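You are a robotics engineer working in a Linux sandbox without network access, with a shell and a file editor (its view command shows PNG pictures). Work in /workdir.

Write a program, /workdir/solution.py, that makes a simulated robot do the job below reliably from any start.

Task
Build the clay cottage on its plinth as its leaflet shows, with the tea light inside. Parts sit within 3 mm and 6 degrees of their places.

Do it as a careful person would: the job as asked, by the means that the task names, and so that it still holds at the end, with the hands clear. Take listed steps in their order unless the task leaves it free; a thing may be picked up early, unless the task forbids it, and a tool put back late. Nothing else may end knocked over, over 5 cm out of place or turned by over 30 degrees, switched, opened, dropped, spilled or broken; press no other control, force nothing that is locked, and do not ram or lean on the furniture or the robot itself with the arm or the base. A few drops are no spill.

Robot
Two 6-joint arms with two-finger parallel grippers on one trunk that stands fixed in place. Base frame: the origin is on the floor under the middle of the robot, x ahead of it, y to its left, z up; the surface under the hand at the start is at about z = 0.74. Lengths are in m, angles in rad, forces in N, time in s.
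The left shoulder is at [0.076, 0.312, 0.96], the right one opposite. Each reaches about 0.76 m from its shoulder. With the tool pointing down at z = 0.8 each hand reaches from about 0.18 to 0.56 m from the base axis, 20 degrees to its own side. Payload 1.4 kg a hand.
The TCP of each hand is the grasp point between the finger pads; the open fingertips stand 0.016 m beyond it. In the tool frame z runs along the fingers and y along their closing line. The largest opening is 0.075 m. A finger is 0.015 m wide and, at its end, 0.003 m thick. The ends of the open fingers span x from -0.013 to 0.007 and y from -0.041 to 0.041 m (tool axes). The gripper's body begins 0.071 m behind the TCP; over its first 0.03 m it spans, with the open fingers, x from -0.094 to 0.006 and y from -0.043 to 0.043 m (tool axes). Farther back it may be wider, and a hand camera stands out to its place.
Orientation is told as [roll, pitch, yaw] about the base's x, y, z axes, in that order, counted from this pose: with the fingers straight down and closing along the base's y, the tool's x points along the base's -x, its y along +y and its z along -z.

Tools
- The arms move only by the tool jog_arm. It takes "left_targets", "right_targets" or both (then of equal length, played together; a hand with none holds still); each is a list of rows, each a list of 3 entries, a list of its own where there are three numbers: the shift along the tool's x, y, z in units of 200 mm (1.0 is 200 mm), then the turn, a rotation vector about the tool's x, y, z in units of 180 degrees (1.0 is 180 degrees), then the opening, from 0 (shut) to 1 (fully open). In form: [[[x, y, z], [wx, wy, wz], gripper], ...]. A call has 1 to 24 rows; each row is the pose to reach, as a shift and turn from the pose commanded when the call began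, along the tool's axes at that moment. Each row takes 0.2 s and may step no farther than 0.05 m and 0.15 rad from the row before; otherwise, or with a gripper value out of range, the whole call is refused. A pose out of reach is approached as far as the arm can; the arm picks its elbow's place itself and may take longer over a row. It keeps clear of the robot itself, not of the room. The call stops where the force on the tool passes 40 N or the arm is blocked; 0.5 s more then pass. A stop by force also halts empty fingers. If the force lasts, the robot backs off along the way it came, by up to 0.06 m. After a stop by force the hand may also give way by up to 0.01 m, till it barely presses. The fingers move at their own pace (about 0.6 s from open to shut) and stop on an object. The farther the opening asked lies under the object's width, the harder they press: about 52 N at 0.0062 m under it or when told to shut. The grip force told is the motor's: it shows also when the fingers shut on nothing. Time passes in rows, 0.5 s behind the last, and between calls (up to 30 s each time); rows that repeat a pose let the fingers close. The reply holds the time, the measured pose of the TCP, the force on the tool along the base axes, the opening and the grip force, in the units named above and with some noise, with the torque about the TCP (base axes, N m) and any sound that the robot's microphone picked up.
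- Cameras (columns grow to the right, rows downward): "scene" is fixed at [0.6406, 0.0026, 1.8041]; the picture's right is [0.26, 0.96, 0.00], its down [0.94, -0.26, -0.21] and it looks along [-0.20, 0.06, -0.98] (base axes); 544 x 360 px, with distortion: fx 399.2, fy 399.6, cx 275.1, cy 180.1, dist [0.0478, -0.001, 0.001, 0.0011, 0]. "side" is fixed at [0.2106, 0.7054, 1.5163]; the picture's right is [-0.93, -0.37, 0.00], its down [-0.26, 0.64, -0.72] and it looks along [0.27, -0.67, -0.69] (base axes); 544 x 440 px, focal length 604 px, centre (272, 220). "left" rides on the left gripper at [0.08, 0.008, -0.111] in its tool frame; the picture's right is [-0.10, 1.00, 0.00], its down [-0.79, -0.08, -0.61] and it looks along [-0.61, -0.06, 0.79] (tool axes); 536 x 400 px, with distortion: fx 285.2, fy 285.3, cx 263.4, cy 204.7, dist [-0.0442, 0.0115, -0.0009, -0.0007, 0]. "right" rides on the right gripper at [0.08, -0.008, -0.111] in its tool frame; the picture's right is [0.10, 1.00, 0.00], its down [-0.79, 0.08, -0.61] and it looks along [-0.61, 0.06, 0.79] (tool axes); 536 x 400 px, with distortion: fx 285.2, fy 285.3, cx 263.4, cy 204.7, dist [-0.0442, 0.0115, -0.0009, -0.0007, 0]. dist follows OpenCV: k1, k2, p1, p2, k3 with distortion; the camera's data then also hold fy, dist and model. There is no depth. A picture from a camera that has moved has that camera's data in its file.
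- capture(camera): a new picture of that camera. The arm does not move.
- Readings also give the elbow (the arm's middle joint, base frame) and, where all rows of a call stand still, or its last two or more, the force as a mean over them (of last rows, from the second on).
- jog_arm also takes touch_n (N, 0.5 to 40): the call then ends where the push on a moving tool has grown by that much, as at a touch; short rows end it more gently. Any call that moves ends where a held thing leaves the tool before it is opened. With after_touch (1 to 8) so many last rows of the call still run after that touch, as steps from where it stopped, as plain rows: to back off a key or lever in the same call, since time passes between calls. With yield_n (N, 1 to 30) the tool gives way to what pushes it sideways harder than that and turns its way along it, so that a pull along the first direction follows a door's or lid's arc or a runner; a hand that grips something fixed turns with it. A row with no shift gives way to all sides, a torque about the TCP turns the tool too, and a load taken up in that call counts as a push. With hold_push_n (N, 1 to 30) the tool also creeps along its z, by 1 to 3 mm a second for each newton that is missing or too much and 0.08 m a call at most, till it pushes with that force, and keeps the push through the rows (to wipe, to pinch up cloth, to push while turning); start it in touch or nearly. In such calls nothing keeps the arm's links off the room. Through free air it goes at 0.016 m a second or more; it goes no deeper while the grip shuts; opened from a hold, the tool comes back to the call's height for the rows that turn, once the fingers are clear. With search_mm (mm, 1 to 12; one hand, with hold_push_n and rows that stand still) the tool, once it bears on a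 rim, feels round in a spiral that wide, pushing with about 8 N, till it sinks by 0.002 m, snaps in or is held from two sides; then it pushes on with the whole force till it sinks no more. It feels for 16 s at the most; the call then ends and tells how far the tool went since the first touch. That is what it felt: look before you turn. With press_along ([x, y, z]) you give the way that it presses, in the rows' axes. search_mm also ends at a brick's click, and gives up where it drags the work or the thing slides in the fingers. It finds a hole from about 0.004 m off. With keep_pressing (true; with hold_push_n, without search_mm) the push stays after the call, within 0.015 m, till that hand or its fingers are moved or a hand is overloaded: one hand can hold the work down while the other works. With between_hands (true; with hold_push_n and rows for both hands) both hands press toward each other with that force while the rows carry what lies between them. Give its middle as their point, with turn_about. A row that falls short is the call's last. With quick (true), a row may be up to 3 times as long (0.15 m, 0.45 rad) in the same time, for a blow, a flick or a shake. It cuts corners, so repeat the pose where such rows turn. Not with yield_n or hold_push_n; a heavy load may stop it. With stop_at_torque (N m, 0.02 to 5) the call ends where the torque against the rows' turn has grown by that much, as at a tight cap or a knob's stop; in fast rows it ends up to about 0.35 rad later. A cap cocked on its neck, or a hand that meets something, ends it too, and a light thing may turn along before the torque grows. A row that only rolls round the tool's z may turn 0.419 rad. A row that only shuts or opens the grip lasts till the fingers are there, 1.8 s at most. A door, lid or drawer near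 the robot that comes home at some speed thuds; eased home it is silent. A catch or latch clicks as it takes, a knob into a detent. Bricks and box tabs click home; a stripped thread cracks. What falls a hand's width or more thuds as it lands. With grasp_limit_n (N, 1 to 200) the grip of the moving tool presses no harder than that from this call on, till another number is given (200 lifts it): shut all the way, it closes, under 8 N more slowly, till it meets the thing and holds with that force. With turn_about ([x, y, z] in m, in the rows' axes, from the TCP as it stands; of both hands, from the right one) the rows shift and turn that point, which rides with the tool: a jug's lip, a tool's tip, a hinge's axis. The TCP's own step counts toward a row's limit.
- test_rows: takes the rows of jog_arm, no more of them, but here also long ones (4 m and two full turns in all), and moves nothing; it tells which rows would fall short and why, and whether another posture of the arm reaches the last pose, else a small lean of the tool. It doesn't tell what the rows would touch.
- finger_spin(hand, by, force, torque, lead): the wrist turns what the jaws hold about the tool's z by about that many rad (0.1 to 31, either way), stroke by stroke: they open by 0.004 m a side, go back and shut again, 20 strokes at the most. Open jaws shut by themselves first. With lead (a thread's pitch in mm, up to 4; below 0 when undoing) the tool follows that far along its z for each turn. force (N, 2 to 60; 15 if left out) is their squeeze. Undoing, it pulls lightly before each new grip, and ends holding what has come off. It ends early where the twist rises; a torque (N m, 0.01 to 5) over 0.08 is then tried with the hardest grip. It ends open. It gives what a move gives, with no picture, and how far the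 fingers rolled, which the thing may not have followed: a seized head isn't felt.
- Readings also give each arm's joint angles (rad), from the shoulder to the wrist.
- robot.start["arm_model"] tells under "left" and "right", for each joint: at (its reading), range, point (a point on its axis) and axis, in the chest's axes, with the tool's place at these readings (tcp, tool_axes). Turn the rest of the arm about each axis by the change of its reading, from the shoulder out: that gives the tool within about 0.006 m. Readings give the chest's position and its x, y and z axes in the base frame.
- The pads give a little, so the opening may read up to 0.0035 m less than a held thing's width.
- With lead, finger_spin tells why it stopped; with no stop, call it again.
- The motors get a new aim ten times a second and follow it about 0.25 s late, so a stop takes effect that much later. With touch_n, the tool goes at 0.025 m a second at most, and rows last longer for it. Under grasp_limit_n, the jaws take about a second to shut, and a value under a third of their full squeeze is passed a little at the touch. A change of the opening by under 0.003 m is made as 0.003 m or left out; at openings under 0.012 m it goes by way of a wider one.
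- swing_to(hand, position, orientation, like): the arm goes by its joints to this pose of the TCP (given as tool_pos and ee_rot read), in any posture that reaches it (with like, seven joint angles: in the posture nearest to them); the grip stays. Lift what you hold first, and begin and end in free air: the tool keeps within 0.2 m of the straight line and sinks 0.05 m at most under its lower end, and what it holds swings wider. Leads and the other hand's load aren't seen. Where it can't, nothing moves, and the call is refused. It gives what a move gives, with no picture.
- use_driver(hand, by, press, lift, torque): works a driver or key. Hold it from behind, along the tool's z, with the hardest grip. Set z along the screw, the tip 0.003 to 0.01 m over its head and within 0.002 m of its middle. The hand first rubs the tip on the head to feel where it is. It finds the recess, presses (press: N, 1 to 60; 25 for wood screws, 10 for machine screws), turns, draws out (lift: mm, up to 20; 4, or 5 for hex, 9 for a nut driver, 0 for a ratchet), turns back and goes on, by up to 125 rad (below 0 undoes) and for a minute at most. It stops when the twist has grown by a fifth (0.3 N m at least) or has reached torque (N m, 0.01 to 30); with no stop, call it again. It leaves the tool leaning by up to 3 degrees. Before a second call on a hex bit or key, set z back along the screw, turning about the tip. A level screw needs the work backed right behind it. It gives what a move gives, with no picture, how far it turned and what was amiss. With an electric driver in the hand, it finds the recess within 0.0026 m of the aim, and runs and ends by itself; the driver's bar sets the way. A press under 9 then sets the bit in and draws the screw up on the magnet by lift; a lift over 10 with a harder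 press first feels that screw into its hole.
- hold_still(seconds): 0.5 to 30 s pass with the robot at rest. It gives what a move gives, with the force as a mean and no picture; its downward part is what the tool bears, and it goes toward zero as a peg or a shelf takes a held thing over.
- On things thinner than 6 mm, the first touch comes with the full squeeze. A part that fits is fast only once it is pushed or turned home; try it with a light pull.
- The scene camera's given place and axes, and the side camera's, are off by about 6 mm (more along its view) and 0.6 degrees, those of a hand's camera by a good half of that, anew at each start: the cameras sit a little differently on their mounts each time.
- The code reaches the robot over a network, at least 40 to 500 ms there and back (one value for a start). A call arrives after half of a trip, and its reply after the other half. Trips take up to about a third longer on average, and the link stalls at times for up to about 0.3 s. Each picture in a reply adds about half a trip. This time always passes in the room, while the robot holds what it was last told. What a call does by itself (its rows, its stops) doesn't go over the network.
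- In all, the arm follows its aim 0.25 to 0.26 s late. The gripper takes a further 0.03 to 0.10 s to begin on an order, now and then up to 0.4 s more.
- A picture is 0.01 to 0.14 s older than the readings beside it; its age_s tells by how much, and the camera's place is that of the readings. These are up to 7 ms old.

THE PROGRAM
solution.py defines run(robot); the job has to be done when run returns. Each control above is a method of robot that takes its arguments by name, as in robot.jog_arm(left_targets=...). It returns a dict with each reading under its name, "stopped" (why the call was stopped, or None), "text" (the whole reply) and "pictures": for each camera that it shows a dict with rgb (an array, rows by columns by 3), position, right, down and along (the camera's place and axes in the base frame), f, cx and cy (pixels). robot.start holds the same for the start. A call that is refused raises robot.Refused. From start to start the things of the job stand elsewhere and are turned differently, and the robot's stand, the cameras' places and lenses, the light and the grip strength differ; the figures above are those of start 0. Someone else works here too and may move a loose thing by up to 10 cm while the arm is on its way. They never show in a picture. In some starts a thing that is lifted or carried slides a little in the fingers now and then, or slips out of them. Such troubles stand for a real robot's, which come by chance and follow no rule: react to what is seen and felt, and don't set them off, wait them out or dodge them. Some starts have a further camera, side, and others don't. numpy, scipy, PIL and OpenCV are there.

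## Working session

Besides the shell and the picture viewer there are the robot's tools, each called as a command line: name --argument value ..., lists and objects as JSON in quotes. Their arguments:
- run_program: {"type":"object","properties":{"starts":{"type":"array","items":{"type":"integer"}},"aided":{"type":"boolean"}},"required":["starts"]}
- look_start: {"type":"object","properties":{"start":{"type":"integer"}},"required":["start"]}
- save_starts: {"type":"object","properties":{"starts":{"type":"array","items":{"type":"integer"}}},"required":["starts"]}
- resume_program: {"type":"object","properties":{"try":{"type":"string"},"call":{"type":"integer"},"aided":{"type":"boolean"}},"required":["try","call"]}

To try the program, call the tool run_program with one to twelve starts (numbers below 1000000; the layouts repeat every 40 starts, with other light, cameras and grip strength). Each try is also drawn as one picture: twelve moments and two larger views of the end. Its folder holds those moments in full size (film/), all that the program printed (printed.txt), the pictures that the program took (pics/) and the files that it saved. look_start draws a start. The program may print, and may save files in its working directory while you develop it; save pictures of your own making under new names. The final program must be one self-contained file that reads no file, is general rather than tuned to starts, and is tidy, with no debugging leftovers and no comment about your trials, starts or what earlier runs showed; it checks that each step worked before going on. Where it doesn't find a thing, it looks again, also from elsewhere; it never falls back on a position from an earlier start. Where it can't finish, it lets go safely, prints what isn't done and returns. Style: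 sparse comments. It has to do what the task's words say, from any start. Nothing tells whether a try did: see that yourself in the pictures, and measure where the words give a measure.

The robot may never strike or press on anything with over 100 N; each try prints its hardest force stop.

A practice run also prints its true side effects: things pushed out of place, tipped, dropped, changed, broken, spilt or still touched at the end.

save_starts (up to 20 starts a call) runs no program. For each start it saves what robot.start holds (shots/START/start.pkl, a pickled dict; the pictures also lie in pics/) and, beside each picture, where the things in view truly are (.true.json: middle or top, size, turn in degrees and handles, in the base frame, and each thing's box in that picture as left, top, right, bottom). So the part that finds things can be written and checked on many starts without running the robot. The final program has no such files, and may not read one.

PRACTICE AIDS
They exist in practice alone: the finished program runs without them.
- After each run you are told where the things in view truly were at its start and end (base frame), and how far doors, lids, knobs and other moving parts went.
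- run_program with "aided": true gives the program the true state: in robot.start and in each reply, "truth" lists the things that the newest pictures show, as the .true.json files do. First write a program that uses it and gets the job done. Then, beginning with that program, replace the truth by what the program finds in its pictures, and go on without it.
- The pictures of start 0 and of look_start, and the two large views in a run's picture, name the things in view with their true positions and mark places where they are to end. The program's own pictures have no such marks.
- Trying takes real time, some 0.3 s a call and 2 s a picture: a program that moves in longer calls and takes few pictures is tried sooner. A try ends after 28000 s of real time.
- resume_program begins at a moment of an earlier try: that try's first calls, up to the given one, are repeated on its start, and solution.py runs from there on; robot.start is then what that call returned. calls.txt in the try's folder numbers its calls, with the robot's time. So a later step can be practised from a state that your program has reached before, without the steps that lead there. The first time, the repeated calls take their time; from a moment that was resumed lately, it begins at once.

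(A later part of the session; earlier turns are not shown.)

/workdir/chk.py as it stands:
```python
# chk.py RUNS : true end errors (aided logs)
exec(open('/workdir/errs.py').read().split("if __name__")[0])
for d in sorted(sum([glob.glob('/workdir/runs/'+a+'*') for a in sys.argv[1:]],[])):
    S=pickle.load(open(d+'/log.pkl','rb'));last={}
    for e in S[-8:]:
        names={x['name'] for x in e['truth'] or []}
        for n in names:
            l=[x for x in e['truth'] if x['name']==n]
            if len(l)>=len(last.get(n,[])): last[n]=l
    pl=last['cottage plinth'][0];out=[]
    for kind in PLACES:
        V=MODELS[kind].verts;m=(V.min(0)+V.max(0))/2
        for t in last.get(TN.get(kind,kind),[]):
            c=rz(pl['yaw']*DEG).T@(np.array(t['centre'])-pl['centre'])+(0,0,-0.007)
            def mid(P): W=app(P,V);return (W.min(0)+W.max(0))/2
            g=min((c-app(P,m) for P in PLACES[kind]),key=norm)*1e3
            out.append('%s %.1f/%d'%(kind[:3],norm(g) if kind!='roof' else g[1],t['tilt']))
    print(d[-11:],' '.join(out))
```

run_program --starts '[308,199,192,179,175,184,163,165,167,169,173,177]' --aided true

```text
start 308: the program ran to its end; ended at 1761 s after 926 calls; force stops 0; side effects: none; picture: runs/038_start308/film.png
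truly, at the start (base frame, m): cottage plinth middle [0.545, -0.058, 0.747], turned 1.0 degrees; doorway gable middle [0.641, 0.185, 0.789], turned -104.0 degrees; window gable middle [0.616, 0.083, 0.789], turned -104.0 degrees; side wall middle [0.588, 0.198, 0.773], turned -104.0 degrees; side wall middle [0.562, 0.097, 0.773], turned -104.0 degrees; clay door middle [0.509, 0.11, 0.768], turned -104.0 degrees; clay fence middle [0.534, 0.211, 0.763], turned -104.0 degrees; roof half middle [0.761, -0.376, 0.752], turned 126.0 degrees; roof half middle [0.544, -0.354, 0.752], turned 0.0 degrees; roof ridge middle [0.39, -0.209, 0.756], turned -73.0 degrees; chimney middle [0.403, -0.254, 0.763], turned -73.0 degrees; poplar tree middle [0.416, -0.297, 0.78], turned -73.0 degrees; round tree middle [0.429, -0.34, 0.766], turned -73.0 degrees; battery tea light middle [0.39, -0.027, 0.758], turned -22.0 degrees; peg board middle [0.409, -0.273, 0.747], turned -73.0 degrees
truly, at the end (base frame, m): cottage plinth middle [0.417, -0.017, 0.747], turned -29.0 degrees; doorway gable middle [0.408, -0.035, 0.789], turned 151.0 degrees; window gable middle [0.439, 0.022, 0.789], turned 151.0 degrees; side wall middle [0.453, -0.024, 0.773], turned 61.0 degrees; side wall middle [0.394, 0.009, 0.773], turned 62.0 degrees; clay door middle [0.385, -0.044, 0.768], turned 61.0 degrees; clay fence middle [0.458, -0.082, 0.763], turned 151.0 degrees; roof half middle [0.449, -0.021, 0.822], turned -29.0 degrees; roof half middle [0.397, 0.007, 0.822], turned 151.0 degrees; roof ridge middle [0.423, -0.007, 0.836], turned -28.0 degrees; chimney middle [0.423, -0.007, 0.855], turned 171.0 degrees; poplar tree middle [0.364, 0.051, 0.782], turned -28.0 degrees; round tree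 middle [0.501, -0.032, 0.768], turned -29.0 degrees; battery tea light middle [0.424, -0.007, 0.767], turned 10.0 degrees; clock movement middle [0.442, -0.611, 0.774], turned -98.0 degrees; peg board middle [0.409, -0.273, 0.747], turned -73.0 degrees
Trying again: no grasp brings the roof to its place.
The cottage is built.

start 199: the program ran to its end; ended at 1374 s after 808 calls; force stops 0; side effects: none; picture: runs/038_start199/film.png
truly, at the start (base frame, m): cottage plinth middle [0.47, 0.031, 0.747], turned 160.0 degrees; doorway gable middle [0.618, 0.326, 0.789], turned -85.0 degrees; window gable middle [0.627, 0.222, 0.789], turned -85.0 degrees; side wall middle [0.563, 0.321, 0.773], turned -85.0 degrees; side wall middle [0.572, 0.217, 0.773], turned -85.0 degrees; clay door middle [0.518, 0.212, 0.768], turned -85.0 degrees; clay fence middle [0.508, 0.316, 0.763], turned -85.0 degrees; roof half middle [0.652, -0.019, 0.752], turned -17.0 degrees; roof half middle [0.752, -0.237, 0.752], turned 20.0 degrees; roof ridge middle [0.466, -0.121, 0.756], turned -94.0 degrees; chimney middle [0.462, -0.167, 0.763], turned -94.0 degrees; poplar tree middle [0.459, -0.212, 0.78], turned -94.0 degrees; round tree middle [0.455, -0.257, 0.766], turned -94.0 degrees; battery tea light middle [0.426, 0.303, 0.758], turned 20.0 degrees; clock movement middle [0.442, -0.511, 0.774], turned -98.0 degrees; peg board middle [0.461, -0.187, 0.747], turned -94.0 degrees
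truly, at the end (base frame, m): cottage plinth middle [0.393, 0.021, 0.747], turned 152.0 degrees; doorway gable middle [0.403, 0.039, 0.789], turned -28.0 degrees; window gable middle [0.371, -0.019, 0.789], turned -28.0 degrees; side wall middle [0.357, 0.027, 0.773], turned -118.0 degrees; side wall middle [0.418, -0.005, 0.773], turned -118.0 degrees; clay door middle [0.426, 0.048, 0.768], turned 62.0 degrees; clay fence middle [0.353, 0.085, 0.763], turned -28.0 degrees; roof half middle [0.361, 0.024, 0.822], turned 152.0 degrees; roof half middle [0.413, -0.004, 0.822], turned -28.0 degrees; roof ridge middle [0.387, 0.012, 0.836], turned -28.0 degrees; chimney middle [0.388, 0.012, 0.855], turned -128.0 degrees; poplar tree middle [0.447, -0.047, 0.782], turned -28.0 degrees; round tree middle [0.31, 0.035, 0.768], turned 132.0 degrees; battery tea light middle [0.387, 0.01, 0.767], turned -50.0 degrees; clock movement middle [0.442, -0.511, 0.774], turned -98.0 degrees; clock case middle [0.549, -0.68, 0.755], turned -90.0 degrees
The cottage is built.

start 192: the program ran to its end; ended at 1789 s after 902 calls; force stops 1, the hardest at 40 N; side effects: none; picture: runs/038_start192/film.png
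truly, at the start (base frame, m): cottage plinth middle [0.499, 0.021, 0.747], turned -90.0 degrees; doorway gable middle [0.543, 0.315, 0.789], turned -83.0 degrees; window gable middle [0.557, 0.211, 0.789], turned -83.0 degrees; side wall middle [0.489, 0.307, 0.773], turned -83.0 degrees; side wall middle [0.502, 0.204, 0.773], turned -83.0 degrees; clay door middle [0.448, 0.197, 0.768], turned -83.0 degrees; clay fence middle [0.434, 0.3, 0.763], turned -83.0 degrees; roof half middle [0.534, -0.164, 0.752], turned -122.0 degrees; roof half middle [0.755, -0.181, 0.752], turned 81.0 degrees; roof ridge middle [0.367, -0.134, 0.756], turned -95.0 degrees; chimney middle [0.363, -0.181, 0.763], turned -95.0 degrees; poplar tree middle [0.359, -0.226, 0.78], turned -95.0 degrees; round tree middle [0.356, -0.27, 0.766], turned -95.0 degrees; battery tea light middle [0.334, -0.016, 0.758], turned 165.0 degrees; peg board middle [0.361, -0.201, 0.747], turned -95.0 degrees; slotted board middle [0.495, 0.256, 0.747], turned -83.0 degrees
truly, at the end (base frame, m): cottage plinth middle [0.464, 0.013, 0.747], turned -90.0 degrees; doorway gable middle [0.442, 0.012, 0.789], turned 90.0 degrees; window gable middle [0.509, 0.011, 0.789], turned -90.0 degrees; side wall middle [0.475, -0.022, 0.773], turned 0.0 degrees; side wall middle [0.476, 0.046, 0.773], turned 0.0 degrees; clay door middle [0.425, 0.029, 0.768], turned 0.0 degrees; clay fence middle [0.425, -0.054, 0.763], turned -90.0 degrees; roof half middle [0.477, -0.018, 0.822], turned -91.0 degrees; roof half middle [0.476, 0.041, 0.822], turned 90.0 degrees; roof ridge middle [0.473, 0.012, 0.836], turned -91.0 degrees; chimney middle [0.473, 0.011, 0.855], turned 168.0 degrees; poplar tree middle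 [0.498, 0.091, 0.782], turned -130.0 degrees; round tree middle [0.49, -0.069, 0.768], turned -70.0 degrees; battery tea light middle [0.475, 0.011, 0.767], turned -106.0 degrees; clock movement middle [0.392, -0.511, 0.774], turned -98.0 degrees; clock case middle [0.499, -0.68, 0.755], turned -90.0 degrees
Trying again: the fingers missed the roof.
Trying again: the right arm was stopped.
Trying again: the right hand does not get round the roof.
The cottage is built.

start 179: the program ran to its end; ended at 1429 s after 855 calls; force stops 0; side effects: none; picture: runs/038_start179/film.png
truly, at the start (base frame, m): cottage plinth middle [0.575, 0.023, 0.747], turned -175.0 degrees; doorway gable middle [0.563, 0.281, 0.789], turned -90.0 degrees; window gable middle [0.563, 0.176, 0.789], turned -90.0 degrees; side wall middle [0.508, 0.281, 0.773], turned -90.0 degrees; side wall middle [0.508, 0.177, 0.773], turned -90.0 degrees; clay door middle [0.453, 0.177, 0.768], turned -90.0 degrees; clay fence middle [0.453, 0.281, 0.763], turned -90.0 degrees; roof half middle [0.734, -0.277, 0.752], turned 15.0 degrees; roof half middle [0.633, -0.224, 0.752], turned -68.0 degrees; roof ridge middle [0.488, -0.142, 0.756], turned -93.0 degrees; chimney middle [0.485, -0.189, 0.763], turned -93.0 degrees; poplar tree middle [0.482, -0.234, 0.78], turned -93.0 degrees; round tree middle [0.48, -0.279, 0.766], turned -93.0 degrees; battery tea light middle [0.359, 0.138, 0.758], turned 146.0 degrees; clock movement middle [0.442, -0.511, 0.774], turned -98.0 degrees; sunflower dial middle [0.589, -0.465, 0.749], turned -80.0 degrees
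truly, at the end (base frame, m): cottage plinth middle [0.441, 0.011, 0.747], turned 166.0 degrees; doorway gable middle [0.445, 0.032, 0.789], turned -14.0 degrees; window gable middle [0.429, -0.033, 0.789], turned -14.0 degrees; side wall middle [0.47, -0.009, 0.773], turned 76.0 degrees; side wall middle [0.405, 0.008, 0.773], turned -104.0 degrees; clay door middle [0.465, 0.046, 0.768], turned -103.0 degrees; clay fence middle [0.385, 0.064, 0.763], turned -13.0 degrees; roof half middle [0.465, -0.008, 0.822], turned -14.0 degrees; roof half middle [0.409, 0.008, 0.822], turned 166.0 degrees; roof ridge middle [0.436, -0.001, 0.836], turned -14.0 degrees; chimney middle [0.437, -0.001, 0.855], turned -174.0 degrees; poplar tree middle [0.509, -0.041, 0.782], turned -94.0 degrees; round tree middle [0.356, 0.004, 0.768], turned 146.0 degrees; battery tea light middle [0.437, 0.0, 0.767], turned 132.0 degrees; clock movement middle [0.442, -0.511, 0.774], turned -98.0 degrees; clock case middle [0.549, -0.68, 0.755], turned -90.0 degrees
The cottage is built.

start 175: the program ran to its end; ended at 1518 s after 877 calls; force stops 0; side effects: none; picture: runs/038_start175/film.png
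truly, at the start (base frame, m): cottage plinth middle [0.549, -0.03, 0.747], turned -90.0 degrees; doorway gable middle [0.564, 0.268, 0.789], turned -86.0 degrees; window gable middle [0.571, 0.163, 0.789], turned -86.0 degrees; side wall middle [0.509, 0.264, 0.773], turned -86.0 degrees; side wall middle [0.516, 0.16, 0.773], turned -86.0 degrees; clay door middle [0.461, 0.157, 0.768], turned -86.0 degrees; clay fence middle [0.455, 0.26, 0.763], turned -86.0 degrees; roof half middle [0.688, -0.2, 0.752], turned 85.0 degrees; roof half middle [0.631, -0.327, 0.752], turned -58.0 degrees; roof ridge middle [0.472, -0.187, 0.756], turned -88.0 degrees; chimney middle [0.473, -0.234, 0.763], turned -88.0 degrees; poplar tree middle [0.475, -0.279, 0.78], turned -88.0 degrees; round tree middle [0.476, -0.323, 0.766], turned -88.0 degrees; battery tea light middle [0.673, -0.055, 0.758], turned 96.0 degrees; peg board middle [0.474, -0.254, 0.747], turned -88.0 degrees; slotted board middle [0.513, 0.212, 0.747], turned -86.0 degrees
truly, at the end (base frame, m): cottage plinth middle [0.388, -0.02, 0.747], turned -65.0 degrees; doorway gable middle [0.369, -0.03, 0.789], turned -65.0 degrees; window gable middle [0.429, -0.002, 0.789], turned -65.0 degrees; side wall middle [0.413, -0.047, 0.773], turned 25.0 degrees; side wall middle [0.384, 0.014, 0.773], turned 25.0 degrees; clay door middle [0.346, -0.023, 0.768], turned 26.0 degrees; clay fence middle [0.383, -0.097, 0.763], turned 115.0 degrees; roof half middle [0.412, -0.042, 0.822], turned -65.0 degrees; roof half middle [0.386, 0.011, 0.822], turned 115.0 degrees; roof ridge middle [0.398, -0.016, 0.836], turned -65.0 degrees; chimney middle [0.398, -0.016, 0.855], turned 155.0 degrees; poplar tree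 middle [0.385, 0.066, 0.782], turned 115.0 degrees; round tree middle [0.447, -0.082, 0.768], turned -65.0 degrees; battery tea light middle [0.399, -0.016, 0.767], turned 89.0 degrees; clock movement middle [0.442, -0.561, 0.774], turned -98.0 degrees; sunflower dial middle [0.589, -0.515, 0.749], turned -80.0 degrees
Trying again: the tea light sits badly in the fingers.
Trying again: the wall sits badly in the fingers.
The cottage is built.

start 184: the program ran to its end; ended at 1470 s after 784 calls; force stops 0; side effects: none; picture: runs/038_start184/film.png
truly, at the start (base frame, m): cottage plinth middle [0.326, 0.074, 0.747], turned -145.0 degrees; doorway gable middle [0.402, 0.369, 0.789], turned -85.0 degrees; window gable middle [0.411, 0.265, 0.789], turned -85.0 degrees; side wall middle [0.347, 0.364, 0.773], turned -85.0 degrees; side wall middle [0.356, 0.26, 0.773], turned -85.0 degrees; clay door middle [0.301, 0.255, 0.768], turned -85.0 degrees; clay fence middle [0.292, 0.359, 0.763], turned -85.0 degrees; roof half middle [0.502, -0.086, 0.752], turned -172.0 degrees; roof half middle [0.544, -0.251, 0.752], turned -87.0 degrees; roof ridge middle [0.334, -0.12, 0.756], turned -100.0 degrees; chimney middle [0.327, -0.167, 0.763], turned -100.0 degrees; poplar tree middle [0.319, -0.211, 0.78], turned -100.0 degrees; round tree middle [0.311, -0.256, 0.766], turned -100.0 degrees; battery tea light middle [0.527, 0.04, 0.758], turned -81.0 degrees; slotted board middle [0.351, 0.312, 0.747], turned -85.0 degrees; peg board middle [0.323, -0.187, 0.747], turned -100.0 degrees
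truly, at the end (base frame, m): cottage plinth middle [0.408, 0.062, 0.747], turned -120.0 degrees; doorway gable middle [0.39, 0.072, 0.789], turned 60.0 degrees; window gable middle [0.447, 0.039, 0.789], turned -120.0 degrees; side wall middle [0.435, 0.086, 0.773], turned 150.0 degrees; side wall middle [0.402, 0.026, 0.773], turned -30.0 degrees; clay door middle [0.382, 0.096, 0.768], turned 150.0 degrees; clay fence middle [0.342, 0.024, 0.763], turned -120.0 degrees; roof half middle [0.405, 0.03, 0.822], turned -120.0 degrees; roof half middle [0.434, 0.081, 0.822], turned 60.0 degrees; roof ridge middle [0.418, 0.057, 0.836], turned 60.0 degrees; chimney middle [0.417, 0.057, 0.855], turned -160.0 degrees; poplar tree middle [0.477, 0.114, 0.782], turned -140.0 degrees; round tree middle [0.391, -0.021, 0.768], turned -120.0 degrees; battery tea light middle [0.418, 0.056, 0.767], turned -4.0 degrees; clock movement middle [0.292, -0.461, 0.774], turned -98.0 degrees; clock case middle [0.399, -0.63, 0.755], turned -90.0 degrees
Looking again: the right camera does not see things where they were.
The cottage is built.

start 163: the program ran to its end; ended at 2018 s after 1035 calls; force stops 0; side effects: none; picture: runs/038_start163/film.png
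truly, at the start (base frame, m): cottage plinth middle [0.574, 0.017, 0.747], turned -80.0 degrees; doorway gable middle [0.591, 0.32, 0.789], turned -88.0 degrees; window gable middle [0.594, 0.215, 0.789], turned -88.0 degrees; side wall middle [0.536, 0.318, 0.773], turned -88.0 degrees; side wall middle [0.539, 0.214, 0.773], turned -88.0 degrees; clay door middle [0.484, 0.212, 0.768], turned -88.0 degrees; clay fence middle [0.481, 0.316, 0.763], turned -88.0 degrees; roof half middle [0.587, -0.153, 0.752], turned 70.0 degrees; roof half middle [0.676, -0.295, 0.752], turned 92.0 degrees; roof ridge middle [0.47, -0.158, 0.756], turned -94.0 degrees; chimney middle [0.467, -0.205, 0.763], turned -94.0 degrees; poplar tree middle [0.463, -0.25, 0.78], turned -94.0 degrees; round tree middle [0.46, -0.295, 0.766], turned -94.0 degrees; battery tea light middle [0.447, 0.014, 0.758], turned -73.0 degrees; clock movement middle [0.442, -0.511, 0.774], turned -98.0 degrees; peg board middle [0.465, -0.225, 0.747], turned -94.0 degrees
truly, at the end (base frame, m): cottage plinth middle [0.413, 0.002, 0.747], turned -64.0 degrees; doorway gable middle [0.394, -0.008, 0.789], turned 116.0 degrees; window gable middle [0.454, 0.021, 0.789], turned -64.0 degrees; side wall middle [0.41, 0.038, 0.773], turned -154.0 degrees; side wall middle [0.438, -0.024, 0.773], turned 26.0 degrees; clay door middle [0.371, 0.0, 0.768], turned 25.0 degrees; clay fence middle [0.407, -0.074, 0.763], turned 116.0 degrees; roof half middle [0.438, -0.019, 0.822], turned -64.0 degrees; roof half middle [0.412, 0.033, 0.822], turned 116.0 degrees; roof ridge middle [0.423, 0.007, 0.836], turned -65.0 degrees; chimney middle [0.423, 0.006, 0.855], turned -164.0 degrees; poplar tree middle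 [0.409, 0.089, 0.782], turned -44.0 degrees; round tree middle [0.472, -0.059, 0.768], turned -64.0 degrees; battery tea light middle [0.424, 0.006, 0.767], turned 105.0 degrees; clock movement middle [0.442, -0.511, 0.774], turned -98.0 degrees; clock case middle [0.549, -0.68, 0.755], turned -90.0 degrees
Trying again: the tea light is not where it was.
Trying again: the wall does not go into its place.
Trying again: the roof slipped out of the fingers.
Trying again: no grasp brings the roof to its place.
Trying again: no grasp brings the roof to its place.
The cottage is built.

start 165: the program ran to its end; ended at 1700 s after 837 calls; force stops 0; side effects: none; picture: runs/038_start165/film.png
truly, at the start (base frame, m): cottage plinth middle [0.508, -0.039, 0.747], turned 23.0 degrees; doorway gable middle [0.584, 0.268, 0.789], turned -88.0 degrees; window gable middle [0.587, 0.164, 0.789], turned -88.0 degrees; side wall middle [0.529, 0.266, 0.773], turned -88.0 degrees; side wall middle [0.532, 0.162, 0.773], turned -88.0 degrees; clay door middle [0.477, 0.16, 0.768], turned -88.0 degrees; clay fence middle [0.474, 0.264, 0.763], turned -88.0 degrees; roof half middle [0.306, -0.136, 0.752], turned 12.0 degrees; roof half middle [0.679, -0.257, 0.752], turned 31.0 degrees; roof ridge middle [0.416, -0.22, 0.756], turned -55.0 degrees; chimney middle [0.443, -0.258, 0.763], turned -55.0 degrees; poplar tree middle [0.469, -0.295, 0.78], turned -55.0 degrees; round tree middle [0.494, -0.332, 0.766], turned -55.0 degrees; battery tea light middle [0.407, 0.149, 0.758], turned -32.0 degrees; peg board middle [0.454, -0.275, 0.747], turned -55.0 degrees; slotted board middle [0.53, 0.214, 0.747], turned -88.0 degrees
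truly, at the end (base frame, m): cottage plinth middle [0.384, 0.028, 0.747], turned -29.0 degrees; doorway gable middle [0.374, 0.009, 0.789], turned -29.0 degrees; window gable middle [0.407, 0.067, 0.789], turned -29.0 degrees; side wall middle [0.361, 0.054, 0.773], turned 61.0 degrees; side wall middle [0.421, 0.022, 0.773], turned -119.0 degrees; clay door middle [0.351, 0.002, 0.768], turned 61.0 degrees; clay fence middle [0.424, -0.038, 0.763], turned 151.0 degrees; roof half middle [0.365, 0.053, 0.822], turned 151.0 degrees; roof half middle [0.417, 0.025, 0.822], turned -29.0 degrees; roof ridge middle [0.39, 0.036, 0.836], turned -30.0 degrees; chimney middle [0.389, 0.036, 0.855], turned -150.0 degrees; poplar tree middle [0.332, 0.097, 0.782], turned -10.0 degrees; round tree middle [0.467, 0.012, 0.768], turned -29.0 degrees; battery tea light middle [0.391, 0.038, 0.767], turned -43.0 degrees; clock movement middle [0.392, -0.561, 0.774], turned -98.0 degrees; sunflower dial middle [0.539, -0.515, 0.749], turned -80.0 degrees
Trying again: the plinth is not where it was.
The cottage is built.

start 167: the program ran to its end; ended at 1805 s after 860 calls; force stops 0; side effects: none; picture: runs/038_start167/film.png
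truly, at the start (base frame, m): cottage plinth middle [0.364, -0.052, 0.747], turned 166.0 degrees; doorway gable middle [0.584, 0.247, 0.789], turned -97.0 degrees; window gable middle [0.57, 0.143, 0.789], turned -97.0 degrees; side wall middle [0.529, 0.254, 0.773], turned -97.0 degrees; side wall middle [0.516, 0.151, 0.773], turned -97.0 degrees; clay door middle [0.461, 0.158, 0.768], turned -97.0 degrees; clay fence middle [0.475, 0.261, 0.763], turned -97.0 degrees; roof half middle [0.589, -0.071, 0.752], turned -55.0 degrees; roof half middle [0.337, -0.25, 0.752], turned 5.0 degrees; roof ridge middle [0.437, -0.229, 0.756], turned -81.0 degrees; chimney middle [0.444, -0.275, 0.763], turned -81.0 degrees; poplar tree middle [0.451, -0.32, 0.78], turned -81.0 degrees; round tree middle [0.458, -0.364, 0.766], turned -81.0 degrees; battery tea light middle [0.325, 0.187, 0.758], turned -88.0 degrees; peg board middle [0.447, -0.295, 0.747], turned -81.0 degrees; slotted board middle [0.522, 0.202, 0.747], turned -97.0 degrees
truly, at the end (base frame, m): cottage plinth middle [0.386, -0.012, 0.747], turned 124.0 degrees; doorway gable middle [0.403, 0.0, 0.789], turned 124.0 degrees; window gable middle [0.348, -0.037, 0.789], turned -56.0 degrees; side wall middle [0.395, -0.046, 0.773], turned -146.0 degrees; side wall middle [0.356, 0.009, 0.773], turned 34.0 degrees; clay door middle [0.427, -0.004, 0.768], turned -146.0 degrees; clay fence middle [0.38, 0.064, 0.763], turned 124.0 degrees; roof half middle [0.36, 0.006, 0.822], turned 124.0 degrees; roof half middle [0.392, -0.043, 0.822], turned -56.0 degrees; roof ridge middle [0.375, -0.02, 0.836], turned -56.0 degrees; chimney middle [0.374, -0.021, 0.855], turned -76.0 degrees; poplar tree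 middle [0.402, -0.098, 0.782], turned 124.0 degrees; round tree middle [0.318, 0.039, 0.768], turned -56.0 degrees; battery tea light middle [0.376, -0.019, 0.767], turned 54.0 degrees; clock movement middle [0.392, -0.561, 0.774], turned -98.0 degrees; sunflower dial middle [0.539, -0.515, 0.749], turned -80.0 degrees
Trying again: the tea light is not where it was.
Trying again: the right hand came down on something.
Trying again: the window gable is not where it was.
The cottage is built.

start 169: the program ran to its end; ended at 1382 s after 809 calls; force stops 0; side effects: none; picture: runs/038_start169/film.png
truly, at the start (base frame, m): cottage plinth middle [0.537, 0.067, 0.747], turned -169.0 degrees; doorway gable middle [0.652, 0.325, 0.789], turned -102.0 degrees; window gable middle [0.631, 0.223, 0.789], turned -102.0 degrees; side wall middle [0.598, 0.336, 0.773], turned -102.0 degrees; side wall middle [0.577, 0.234, 0.773], turned -102.0 degrees; clay door middle [0.523, 0.245, 0.768], turned -102.0 degrees; clay fence middle [0.544, 0.347, 0.763], turned -102.0 degrees; roof half middle [0.672, -0.097, 0.752], turned 72.0 degrees; roof half middle [0.679, -0.21, 0.752], turned -81.0 degrees; roof ridge middle [0.441, -0.094, 0.756], turned -60.0 degrees; chimney middle [0.464, -0.135, 0.763], turned -60.0 degrees; poplar tree middle [0.487, -0.173, 0.78], turned -60.0 degrees; round tree middle [0.51, -0.212, 0.766], turned -60.0 degrees; battery tea light middle [0.445, 0.262, 0.758], turned -3.0 degrees; clock movement middle [0.442, -0.461, 0.774], turned -98.0 degrees; sunflower dial middle [0.589, -0.415, 0.749], turned -80.0 degrees
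truly, at the end (base frame, m): cottage plinth middle [0.401, 0.078, 0.747], turned 153.0 degrees; doorway gable middle [0.41, 0.097, 0.789], turned 153.0 degrees; window gable middle [0.38, 0.038, 0.789], turned 153.0 degrees; side wall middle [0.365, 0.082, 0.773], turned 63.0 degrees; side wall middle [0.425, 0.051, 0.773], turned 62.0 degrees; clay door middle [0.434, 0.106, 0.768], turned -118.0 degrees; clay fence middle [0.36, 0.142, 0.763], turned 153.0 degrees; roof half middle [0.369, 0.08, 0.822], turned 153.0 degrees; roof half middle [0.421, 0.054, 0.822], turned -27.0 degrees; roof ridge middle [0.394, 0.066, 0.836], turned -27.0 degrees; chimney middle [0.393, 0.066, 0.855], turned -127.0 degrees; poplar tree middle [0.456, 0.011, 0.782], turned 172.0 degrees; round tree middle [0.317, 0.091, 0.768], turned -27.0 degrees; battery tea light middle [0.395, 0.068, 0.767], turned -30.0 degrees; clock movement middle [0.442, -0.461, 0.774], turned -98.0 degrees; clock case middle [0.549, -0.63, 0.755], turned -90.0 degrees
The cottage is built.

start 173: the program ran to its end; ended at 554 s after 131 calls; force stops 0; side effects: none; picture: runs/038_start173/film.png
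truly, at the start (base frame, m): cottage plinth middle [0.556, -0.026, 0.747], turned -175.0 degrees; doorway gable middle [0.542, 0.233, 0.789], turned -103.0 degrees; window gable middle [0.518, 0.131, 0.789], turned -103.0 degrees; side wall middle [0.488, 0.245, 0.773], turned -103.0 degrees; side wall middle [0.465, 0.144, 0.773], turned -103.0 degrees; clay door middle [0.411, 0.156, 0.768], turned -103.0 degrees; clay fence middle [0.434, 0.257, 0.763], turned -103.0 degrees; roof half middle [0.385, -0.038, 0.752], turned -31.0 degrees; roof half middle [0.61, -0.287, 0.752], turned -14.0 degrees; roof ridge middle [0.448, -0.176, 0.756], turned -112.0 degrees; chimney middle [0.431, -0.219, 0.763], turned -112.0 degrees; poplar tree middle [0.414, -0.261, 0.78], turned -112.0 degrees; round tree middle [0.397, -0.303, 0.766], turned -112.0 degrees; battery tea light middle [0.341, 0.124, 0.758], turned 175.0 degrees; peg board middle [0.423, -0.238, 0.747], turned -112.0 degrees; slotted board middle [0.476, 0.194, 0.747], turned -103.0 degrees
truly, at the end (base frame, m): cottage plinth middle [0.556, -0.026, 0.747], turned -175.0 degrees; doorway gable middle [0.542, 0.233, 0.789], turned -103.0 degrees; window gable middle [0.518, 0.131, 0.789], turned -103.0 degrees; side wall middle [0.488, 0.245, 0.773], turned -103.0 degrees; side wall middle [0.465, 0.144, 0.773], turned -103.0 degrees; clay door middle [0.411, 0.156, 0.768], turned -103.0 degrees; clay fence middle [0.434, 0.257, 0.763], turned -103.0 degrees; roof half middle [0.381, 0.034, 0.752], turned -32.0 degrees; roof half middle [0.61, -0.287, 0.752], turned -14.0 degrees; roof ridge middle [0.448, -0.176, 0.756], turned -112.0 degrees; chimney middle [0.431, -0.219, 0.763], turned -112.0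 degrees; poplar tree middle [0.414, -0.261, 0.78], turned -112.0 degrees; round tree middle [0.397, -0.303, 0.766], turned -112.0 degrees; battery tea light middle [0.341, 0.124, 0.758], turned 175.0 degrees; clock movement middle [0.442, -0.561, 0.774], turned -98.0 degrees; peg board middle [0.423, -0.238, 0.747], turned -112.0 degrees
Trying again: no grasp brings the roof to its place.
Trying again: no grasp brings the roof to its place.
Trying again: the roof is not where it was.
Trying again: the roof is not where it was.
Trying again: the roof is not where it was.
Trying again: no grasp brings the roof to its place.
Trying again: the roof is not where it was.
Trying again: no grasp brings the roof to its place.
Trying again: the roof is not where it was.
Not in place: tea light, doorway gable, window gable, wall 1, wall 2, fence, door, roof 1, roof 2, ridge, chimney, poplar, round tree.

start 177: the program ran to its end; ended at 1595 s after 896 calls; force stops 0; side effects: none; picture: runs/038_start177/film.png
truly, at the start (base frame, m): cottage plinth middle [0.512, 0.016, 0.747], turned -23.0 degrees; doorway gable middle [0.585, 0.317, 0.789], turned -84.0 degrees; window gable middle [0.595, 0.213, 0.789], turned -84.0 degrees; side wall middle [0.531, 0.311, 0.773], turned -84.0 degrees; side wall middle [0.541, 0.207, 0.773], turned -84.0 degrees; clay door middle [0.486, 0.202, 0.768], turned -84.0 degrees; clay fence middle [0.476, 0.306, 0.763], turned -84.0 degrees; roof half middle [0.553, -0.153, 0.752], turned -87.0 degrees; roof half middle [0.544, -0.266, 0.752], turned 59.0 degrees; roof ridge middle [0.425, -0.154, 0.756], turned -99.0 degrees; chimney middle [0.417, -0.2, 0.763], turned -99.0 degrees; poplar tree middle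 [0.41, -0.245, 0.78], turned -99.0 degrees; round tree middle [0.403, -0.289, 0.766], turned -99.0 degrees; battery tea light middle [0.292, -0.038, 0.758], turned 104.0 degrees; peg board middle [0.414, -0.22, 0.747], turned -99.0 degrees; slotted board middle [0.536, 0.259, 0.747], turned -84.0 degrees
truly, at the end (base frame, m): cottage plinth middle [0.397, 0.012, 0.747], turned -49.0 degrees; doorway gable middle [0.381, -0.002, 0.789], turned 131.0 degrees; window gable middle [0.432, 0.041, 0.789], turned -49.0 degrees; side wall middle [0.384, 0.046, 0.773], turned 41.0 degrees; side wall middle [0.428, -0.007, 0.773], turned 41.0 degrees; clay door middle [0.357, -0.001, 0.768], turned -139.0 degrees; clay fence middle [0.411, -0.063, 0.763], turned -49.0 degrees; roof half middle [0.388, 0.043, 0.822], turned 131.0 degrees; roof half middle [0.426, -0.002, 0.822], turned -49.0 degrees; roof ridge middle [0.404, 0.019, 0.836], turned -49.0 degrees; chimney middle [0.404, 0.019, 0.855], turned -169.0 degrees; poplar tree middle [0.37, 0.094, 0.782], turned -49.0 degrees; round tree middle [0.47, -0.032, 0.768], turned -69.0 degrees; battery tea light middle [0.407, 0.019, 0.767], turned 74.0 degrees; clock movement middle [0.392, -0.511, 0.774], turned -98.0 degrees; clock case middle [0.499, -0.68, 0.755], turned -90.0 degrees
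Trying again: the left hand came down on something.
Trying again: the left hand came down on something.
Trying again: the left hand came down on something.
Trying again: the left hand came down on something.
The cottage is built.
```

```bash
cd /workdir && python3 chk.py 038_ 2>&1 | cut -c1-220 | tail -n 30; cut -c1-200 runs/038_start173/log.txt | head -n 150
```

```text
38_start163 tea 1.3/0 doo 1.1/0 win 1.1/0 wal 1.2/0 wal 1.1/0 fen 0.8/0 doo 1.0/0 roo 1.3/35 roo 0.7/35 rid 0.9/0 chi 1.5/0 pop 0.5/0 rou 1.0/0
38_start165 tea 1.3/0 doo 1.0/1 win 1.4/0 wal 1.4/0 wal 1.5/0 fen 1.0/0 doo 0.9/0 roo 0.7/35 roo 1.4/35 rid 2.5/0 chi 2.6/0 pop 1.6/0 rou 0.8/0
38_start167 tea 0.4/0 doo 0.5/0 win 1.0/0 wal 1.0/0 wal 1.2/0 fen 0.6/0 doo 1.2/0 roo -0.5/35 roo 0.4/35 rid 1.7/0 chi 3.1/0 pop 0.9/0 rou 0.9/0
38_start169 tea 0.9/0 doo 0.7/0 win 0.8/0 wal 0.9/0 wal 1.3/0 fen 0.6/0 doo 0.7/0 roo 0.7/35 roo 0.3/35 rid 2.1/0 chi 2.9/0 pop 0.9/0 rou 0.9/0
38_start173 tea 270.2/0 doo 238.8/0 win 205.7/0 wal 288.1/0 wal 193.9/0 fen 256.4/0 doo 211.9/0 roo -87.0/0 roo 252.7/0 rid 193.4/0 chi 238.9/0 pop 306.2/0 rou 256.5/0
38_start175 tea 1.1/0 doo 1.3/0 win 1.0/0 wal 1.4/0 wal 2.0/0 fen 1.9/0 doo 1.6/0 roo 0.5/35 roo -0.7/35 rid 1.4/0 chi 1.4/0 pop 0.9/0 rou 1.2/0
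38_start177 tea 1.3/0 doo 0.7/0 win 1.4/0 wal 0.7/0 wal 1.4/0 fen 0.7/0 doo 0.9/0 roo 1.5/35 roo 0.7/35 rid 2.3/0 chi 2.2/0 pop 0.7/0 rou 1.3/0
38_start179 tea 1.3/0 doo 1.4/0 win 1.4/1 wal 1.2/0 wal 0.7/0 fen 1.2/0 doo 1.8/0 roo 0.6/35 roo -1.3/35 rid 2.2/0 chi 1.2/0 pop 1.4/0 rou 0.9/0
38_start184 tea 0.4/0 doo 0.3/0 win 0.8/0 wal 0.8/0 wal 1.0/0 fen 0.2/0 doo 0.5/0 roo 1.4/35 roo 1.0/35 rid 1.1/0 chi 1.7/0 pop 0.5/0 rou 0.4/0
38_start192 tea 2.2/0 doo 1.7/1 win 2.0/0 wal 1.5/0 wal 1.1/0 fen 1.4/0 doo 0.9/0 roo 1.0/35 roo -0.0/35 rid 3.2/0 chi 3.6/0 pop 2.0/0 rou 2.2/0
38_start199 tea 0.6/0 doo 0.4/0 win 1.2/0 wal 0.9/0 wal 1.0/0 fen 0.7/0 doo 0.5/0 roo 0.4/35 roo 0.7/35 rid 1.7/0 chi 1.7/0 pop 0.8/0 rou 0.4/0
38_start308 tea 1.3/0 doo 1.0/0 win 0.4/0 wal 1.2/0 wal 1.4/0 fen 1.7/0 doo 1.7/0 roo 0.0/35 roo -0.7/35 rid 0.7/0 chi 0.6/0 pop 0.7/0 rou 1.0/0
  23   #5 L   PL:1008/0.90/1.00
  28   #6 L   PL:701/0.95/1.00 MOVED PL[5.6 5.4 -0.1 -0.0 -0.0 -0.3] MOVED SB[6.0 -2.3 0.1 -0.0 -0.0 -0.4] MOVED PB[6.7 -3.4 -0.8 0.1 -0.1 -0.6] MOVED tea[-4.1 -4.2 0.1 -0.0 0.0 -0.0] MOVED r1[-7.7 -7
  36   #7 L   PL:841/0.97/1.00 MOVED PL[-0.8 -2.6 -0.1 0.0 -0.0 -0.2] MOVED SB[-2.9 0.4 0.2 0.0 0.0 -0.1] MOVED PB[-2.7 -1.0 0.0 -0.0 -0.0 -0.1] MOVED tea[0.9 3.1 -0.0 0.0 0.0 0.0] MOVED r1[-0.6 2.6 -
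  52   #8 R   PL:1032/0.94/1.00 r2:140/0.55/0.98 MOVED PL[-6.7 -6.6 -0.0 -0.0 0.0 0.6] MOVED SB[-7.0 2.3 -0.1 0.0 0.0 0.6] MOVED PB[-9.0 5.5 0.3 0.0 0.0 0.6] MOVED tea[4.6 4.8 -0.0 0.0 -0.0 0.0] MOVED
  60   #9 R   PL:866/0.95/1.00 MOVED PL[-1.8 -1.6 0.1 0.0 0.1 0.1] MOVED SB[-1.9 0.8 -0.4 0.0 -0.0 0.2] MOVED PB[-2.1 1.3 0.1 0.0 0.0 0.1] MOVED tea[1.3 1.2 0.1 0.0 0.0 -0.0] MOVED r1[1.8 2.1 0.0 -0.0
  68   #10 R   PL:701/0.91/1.00
  76 LOCATE slotted board True
  81   #11 L   PL:743/0.87/1.00 SB:308/0.90/1.00
  81   found slotted board [469. 197. 754.] -103
  81 LOCATE peg board True
  88   #12 R   PL:629/0.95/1.00 PB:201/0.94/1.00
  88   found peg board [ 419. -236.  754.] -111
  88 LOCATE tea light True
  99   #13 R   PL:343/0.89/1.00 tea:160/0.95/0.98
  99   found tea light [333. 125. 740.] 0
  99 LOCATE roof 1 True
 107   #14 R   PL:553/0.93/1.00 r1:374/0.94/0.95
 107   found roof 1 [ 608. -283.  741.] -13
 107 LOCATE roof 2 True
 113   #15 R   PL:135/1.00/1.00 r2:310/0.95/0.94
 113   found roof 2 [379. -37. 741.] -31
 113 RELAY roof 2
 113 TROUBLE in relay_plan no grasp brings the roof to its place
 134 LOCATE plinth True
 142   #16 R   PL:835/0.90/1.00
 142   found plinth [550. -23. 753.] -175
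 142 LOCATE tea light True
 144   #17 R   PL:39/0.94/1.00 tea:159/0.97/0.99
 144   found tea light [333. 124. 740.] 0
 144 RELAY roof 2
 144 TROUBLE in relay_plan no grasp brings the roof to its place
 167 LOCATE plinth True
 174   #18 R   PL:849/0.87/1.00
 174   found plinth [550. -24. 753.] -175
 174 LOCATE tea light True
 178   #19 R   PL:74/0.83/1.00 tea:158/0.97/0.98
 178   found tea light [333. 124. 740.] 0
 178 RELAY roof 2
 206 GRASP roof 2 left cost 1.4 pitch 8 [379. -37. 741.] take [ 0.  2. 17.]
 215   #20 L to[-14.0 1.6 -100.1 -0.2 -0.3 -0.2] lag[1.1 0.8 2.5] PL:110/0.99/1.00 r2:308/0.83/0.96
 218   #21 L to[-6.3 0.2 -45.7 -0.0 0.2 -0.1] lag[ 1.6 -1.9  4.6] PL:98/1.00/1.00 r2:310/0.00/0.09
 218 TROUBLE in grasp the roof is not where it was
 228 LOCATE plinth True
 235   #22 R   PL:770/0.94/0.99
 235   found plinth [550. -24. 753.] -175
 235 LOCATE tea light True
 239   #23 R   tea:156/0.98/0.99
 239   found tea light [334. 124. 740.] 0
 239 RELAY roof 2
 274 GRASP roof 2 left cost 0.1 pitch 7 [380. -37. 741.] take [ 1.  0. 25.]
 282   #24 L to[-14.9 0.5 -90.9 -0.3 -0.2 0.1] lag[ 1.6 -0.2  1.4] PL:689/0.91/1.00 r2:309/0.00/0.09
 282 TROUBLE in grasp the roof is not where it was
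 291 LOCATE plinth True
 298   #25 R   PL:763/0.92/1.00
 298   found plinth [550. -23. 753.] -175
 298 LOCATE tea light True
 301   #26 R   tea:157/0.97/1.00
 301   found tea light [333. 124. 740.] 0
 301 RELAY roof 2
 334 GRASP roof 2 left cost 0.1 pitch 7 [379. -37. 741.] take [ 1.  0. 25.]
 341   #27 L to[-12.5 0.3 -92.4 -0.3 -0.2 0.1] lag[ 0.3 -0.   1.1] PL:682/0.93/1.00 r2:309/0.00/0.08
 341 TROUBLE in grasp the roof is not where it was
 350 LOCATE plinth True
 357   #28 R   PL:708/0.96/1.00
 357   found plinth [550. -23. 753.] -175
 357 LOCATE tea light True
 360   #29 R   PL:89/0.86/1.00 tea:158/0.95/0.98
 360   found tea light [333. 124. 740.] 0
 360 RELAY roof 2
 360 TROUBLE in relay_plan no grasp brings the roof to its place
 382 LOCATE plinth True
 390   #30 R   PL:977/0.91/1.00 r2:247/0.02/0.10
 390   found plinth [550. -24. 753.] -175
 390 LOCATE tea light True
 394   #31 R   PL:120/0.82/1.00 tea:157/0.93/0.99
 394   found tea light [333. 124. 740.] 0
 394 RELAY roof 2
 425 GRASP roof 2 left cost 0.1 pitch 7 [379. -37. 741.] take [ 1.  0. 25.]
 432   #32 L to[-13.2 1.1 -90.7 -0.1 -0.3 0.1] lag[1.4 0.7 1.4] PL:689/0.92/1.00 r2:311/0.00/0.09
 432 TROUBLE in grasp the roof is not where it was
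 441 LOCATE plinth True
 448   #33 R   PL:902/0.90/1.00
 448   found plinth [549. -24. 753.] -175
 448 LOCATE tea light True
 456   #34 L   PL:622/0.93/1.00 tea:158/0.94/0.99 r2:349/0.00/0.11
 456   found tea light [333. 125. 740.] 0
 456 RELAY roof 2
 456 TROUBLE in relay_plan no grasp brings the roof to its place
 484 LOCATE plinth True
 492   #35 L   PL:788/0.94/1.00
 492   found plinth [549. -23. 753.] -175
 492 LOCATE tea light True
 495   #36 L   PL:231/0.95/0.99 tea:159/0.96/0.99
 495   found tea light [333. 125. 740.] 0
 495 RELAY roof 2
 495 GRASP roof 2 left cost 0.2 pitch 0 [379. -36. 741.] take [ 2.  0. 26.]
 526   #37 L to[-1.3 0.2 -92.8 2.0 -7.9 0.0] lag[ 1.2 -0.1  2.1] PL:698/0.93/1.00 r2:309/0.00/0.08
 526 TROUBLE in grasp the roof is not where it was
 534 LOCATE plinth True
 542   #38 R   PL:912/0.93/1.00
 542   found plinth [549. -23. 753.] -175
 542 LOCATE tea light True
 545   #39 R   PL:476/0.91/1.00 tea:158/0.98/0.99
 545   found tea light [333. 125. 740.] 0
 554 END real 867 cpu 203 ['tea light', 'doorway gable', 'window gable', 'wall 1', 'wall 2', 'fence', 'door', 'roof 1', 'roof 2', 'ridge', 'chimney', 'poplar', 'round tree']
```

View /workdir/runs/038_start173/film.png

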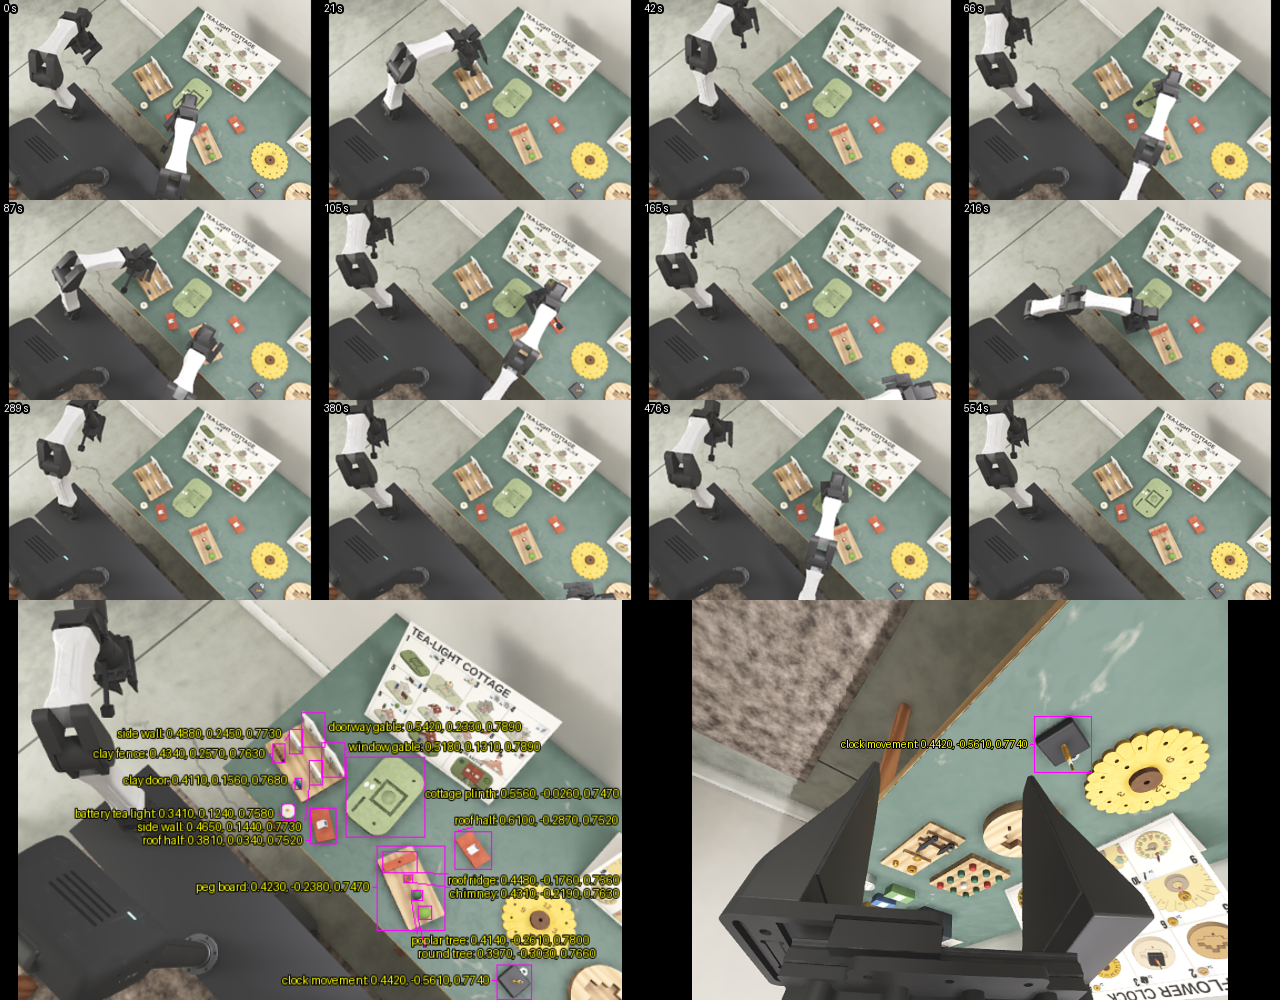

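```bash
cd /workdir && cat chk.py; for s in 192 167 169 165 177 179; do echo == $s; grep -E "final (rid|chi|roof)" runs/038_start$s/log.txt | tail -n 4; done
```

```text
# chk.py RUNS : true end errors (aided logs)
exec(open('/workdir/errs.py').read().split("if __name__")[0])
for d in sorted(sum([glob.glob('/workdir/runs/'+a+'*') for a in sys.argv[1:]],[])):
    S=pickle.load(open(d+'/log.pkl','rb'));last={}
    for e in S[-8:]:
        names={x['name'] for x in e['truth'] or []}
        for n in names:
            l=[x for x in e['truth'] if x['name']==n]
            if len(l)>=len(last.get(n,[])): last[n]=l
    pl=last['cottage plinth'][0];out=[]
    for kind in PLACES:
        V=MODELS[kind].verts;m=(V.min(0)+V.max(0))/2
        for t in last.get(TN.get(kind,kind),[]):
            c=rz(pl['yaw']*DEG).T@(np.array(t['centre'])-pl['centre'])+(0,0,-0.007)
            def mid(P): W=app(P,V);return (W.min(0)+W.max(0))/2
            g=min((c-app(P,m) for P in PLACES[kind]),key=norm)*1e3
            out.append('%s %.1f/%d'%(kind[:3],norm(g) if kind!='roof' else g[1],t['tilt']))
    print(d[-11:],' '.join(out))
== 192
1780   final roof 1 [0.4 1.1 -0.1 0.0 -0.2 0.1]
1780   final roof 2 [-0.0 0.0 -0.3 0.2 0.5 -0.1]
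1780   final ridge [-0.1 -2.6 -0.3 -0.1 -0.1 -0.7]
1780   final chimney [2.0 0.5 -0.5 -0.2 0.7 -0.1]
== 167
1791   final roof 1 [0.2 0.3 -0.2 -0.4 0.9 -0.0]
1791   final roof 2 [0.3 -1.5 -0.6 -0.0 -1.0 0.3]
1791   final ridge [0.9 -1.5 -0.4 -0.2 0.1 0.2]
1791   final chimney [1.6 -1.4 -0.5 -0.1 0.3 0.1]
== 169
1371   final roof 1 [0.1 0.5 -0.1 -0.1 0.5 0.1]
1371   final roof 2 [0.2 0.6 -0.2 0.1 0.2 0.1]
1371   final ridge [-0.7 -1.4 -0.3 -0.1 -0.1 0.1]
1371   final chimney [1.6 -0.5 -0.5 0.2 0.1 0.1]
== 165
1688   final roof 1 [0.2 0.7 -0.0 -0.1 0.4 -0.0]
1688   final roof 2 [0.2 -0.3 -0.1 0.5 -0.0 0.1]
1688   final ridge [0.3 -1.0 -0.2 0.8 -0.0 0.1]
1688   final chimney [2.1 1.2 -0.5 0.2 0.1 -0.4]
== 177
1584   final roof 1 [-0.0 -1.4 -0.6 0.1 -0.0 -0.2]
1584   final roof 2 [0.5 1.0 -0.4 0.1 -0.5 -0.2]
1584   final ridge [-0.5 -1.5 -0.3 0.1 -0.0 0.2]
1584   final chimney [2.2 0.4 -0.6 -0.1 -0.1 -0.2]
== 179
1417   final roof 1 [0.2 -1.6 -0.0 -0.1 1.0 0.1]
1417   final roof 2 [-0.2 -0.5 0.0 -0.3 0.2 -0.2]
1417   final ridge [-0.1 -0.0 0.0 -0.1 -0.1 0.3]
1417   final chimney [0.1 0.3 -0.4 -0.1 0.4 0.2]
```

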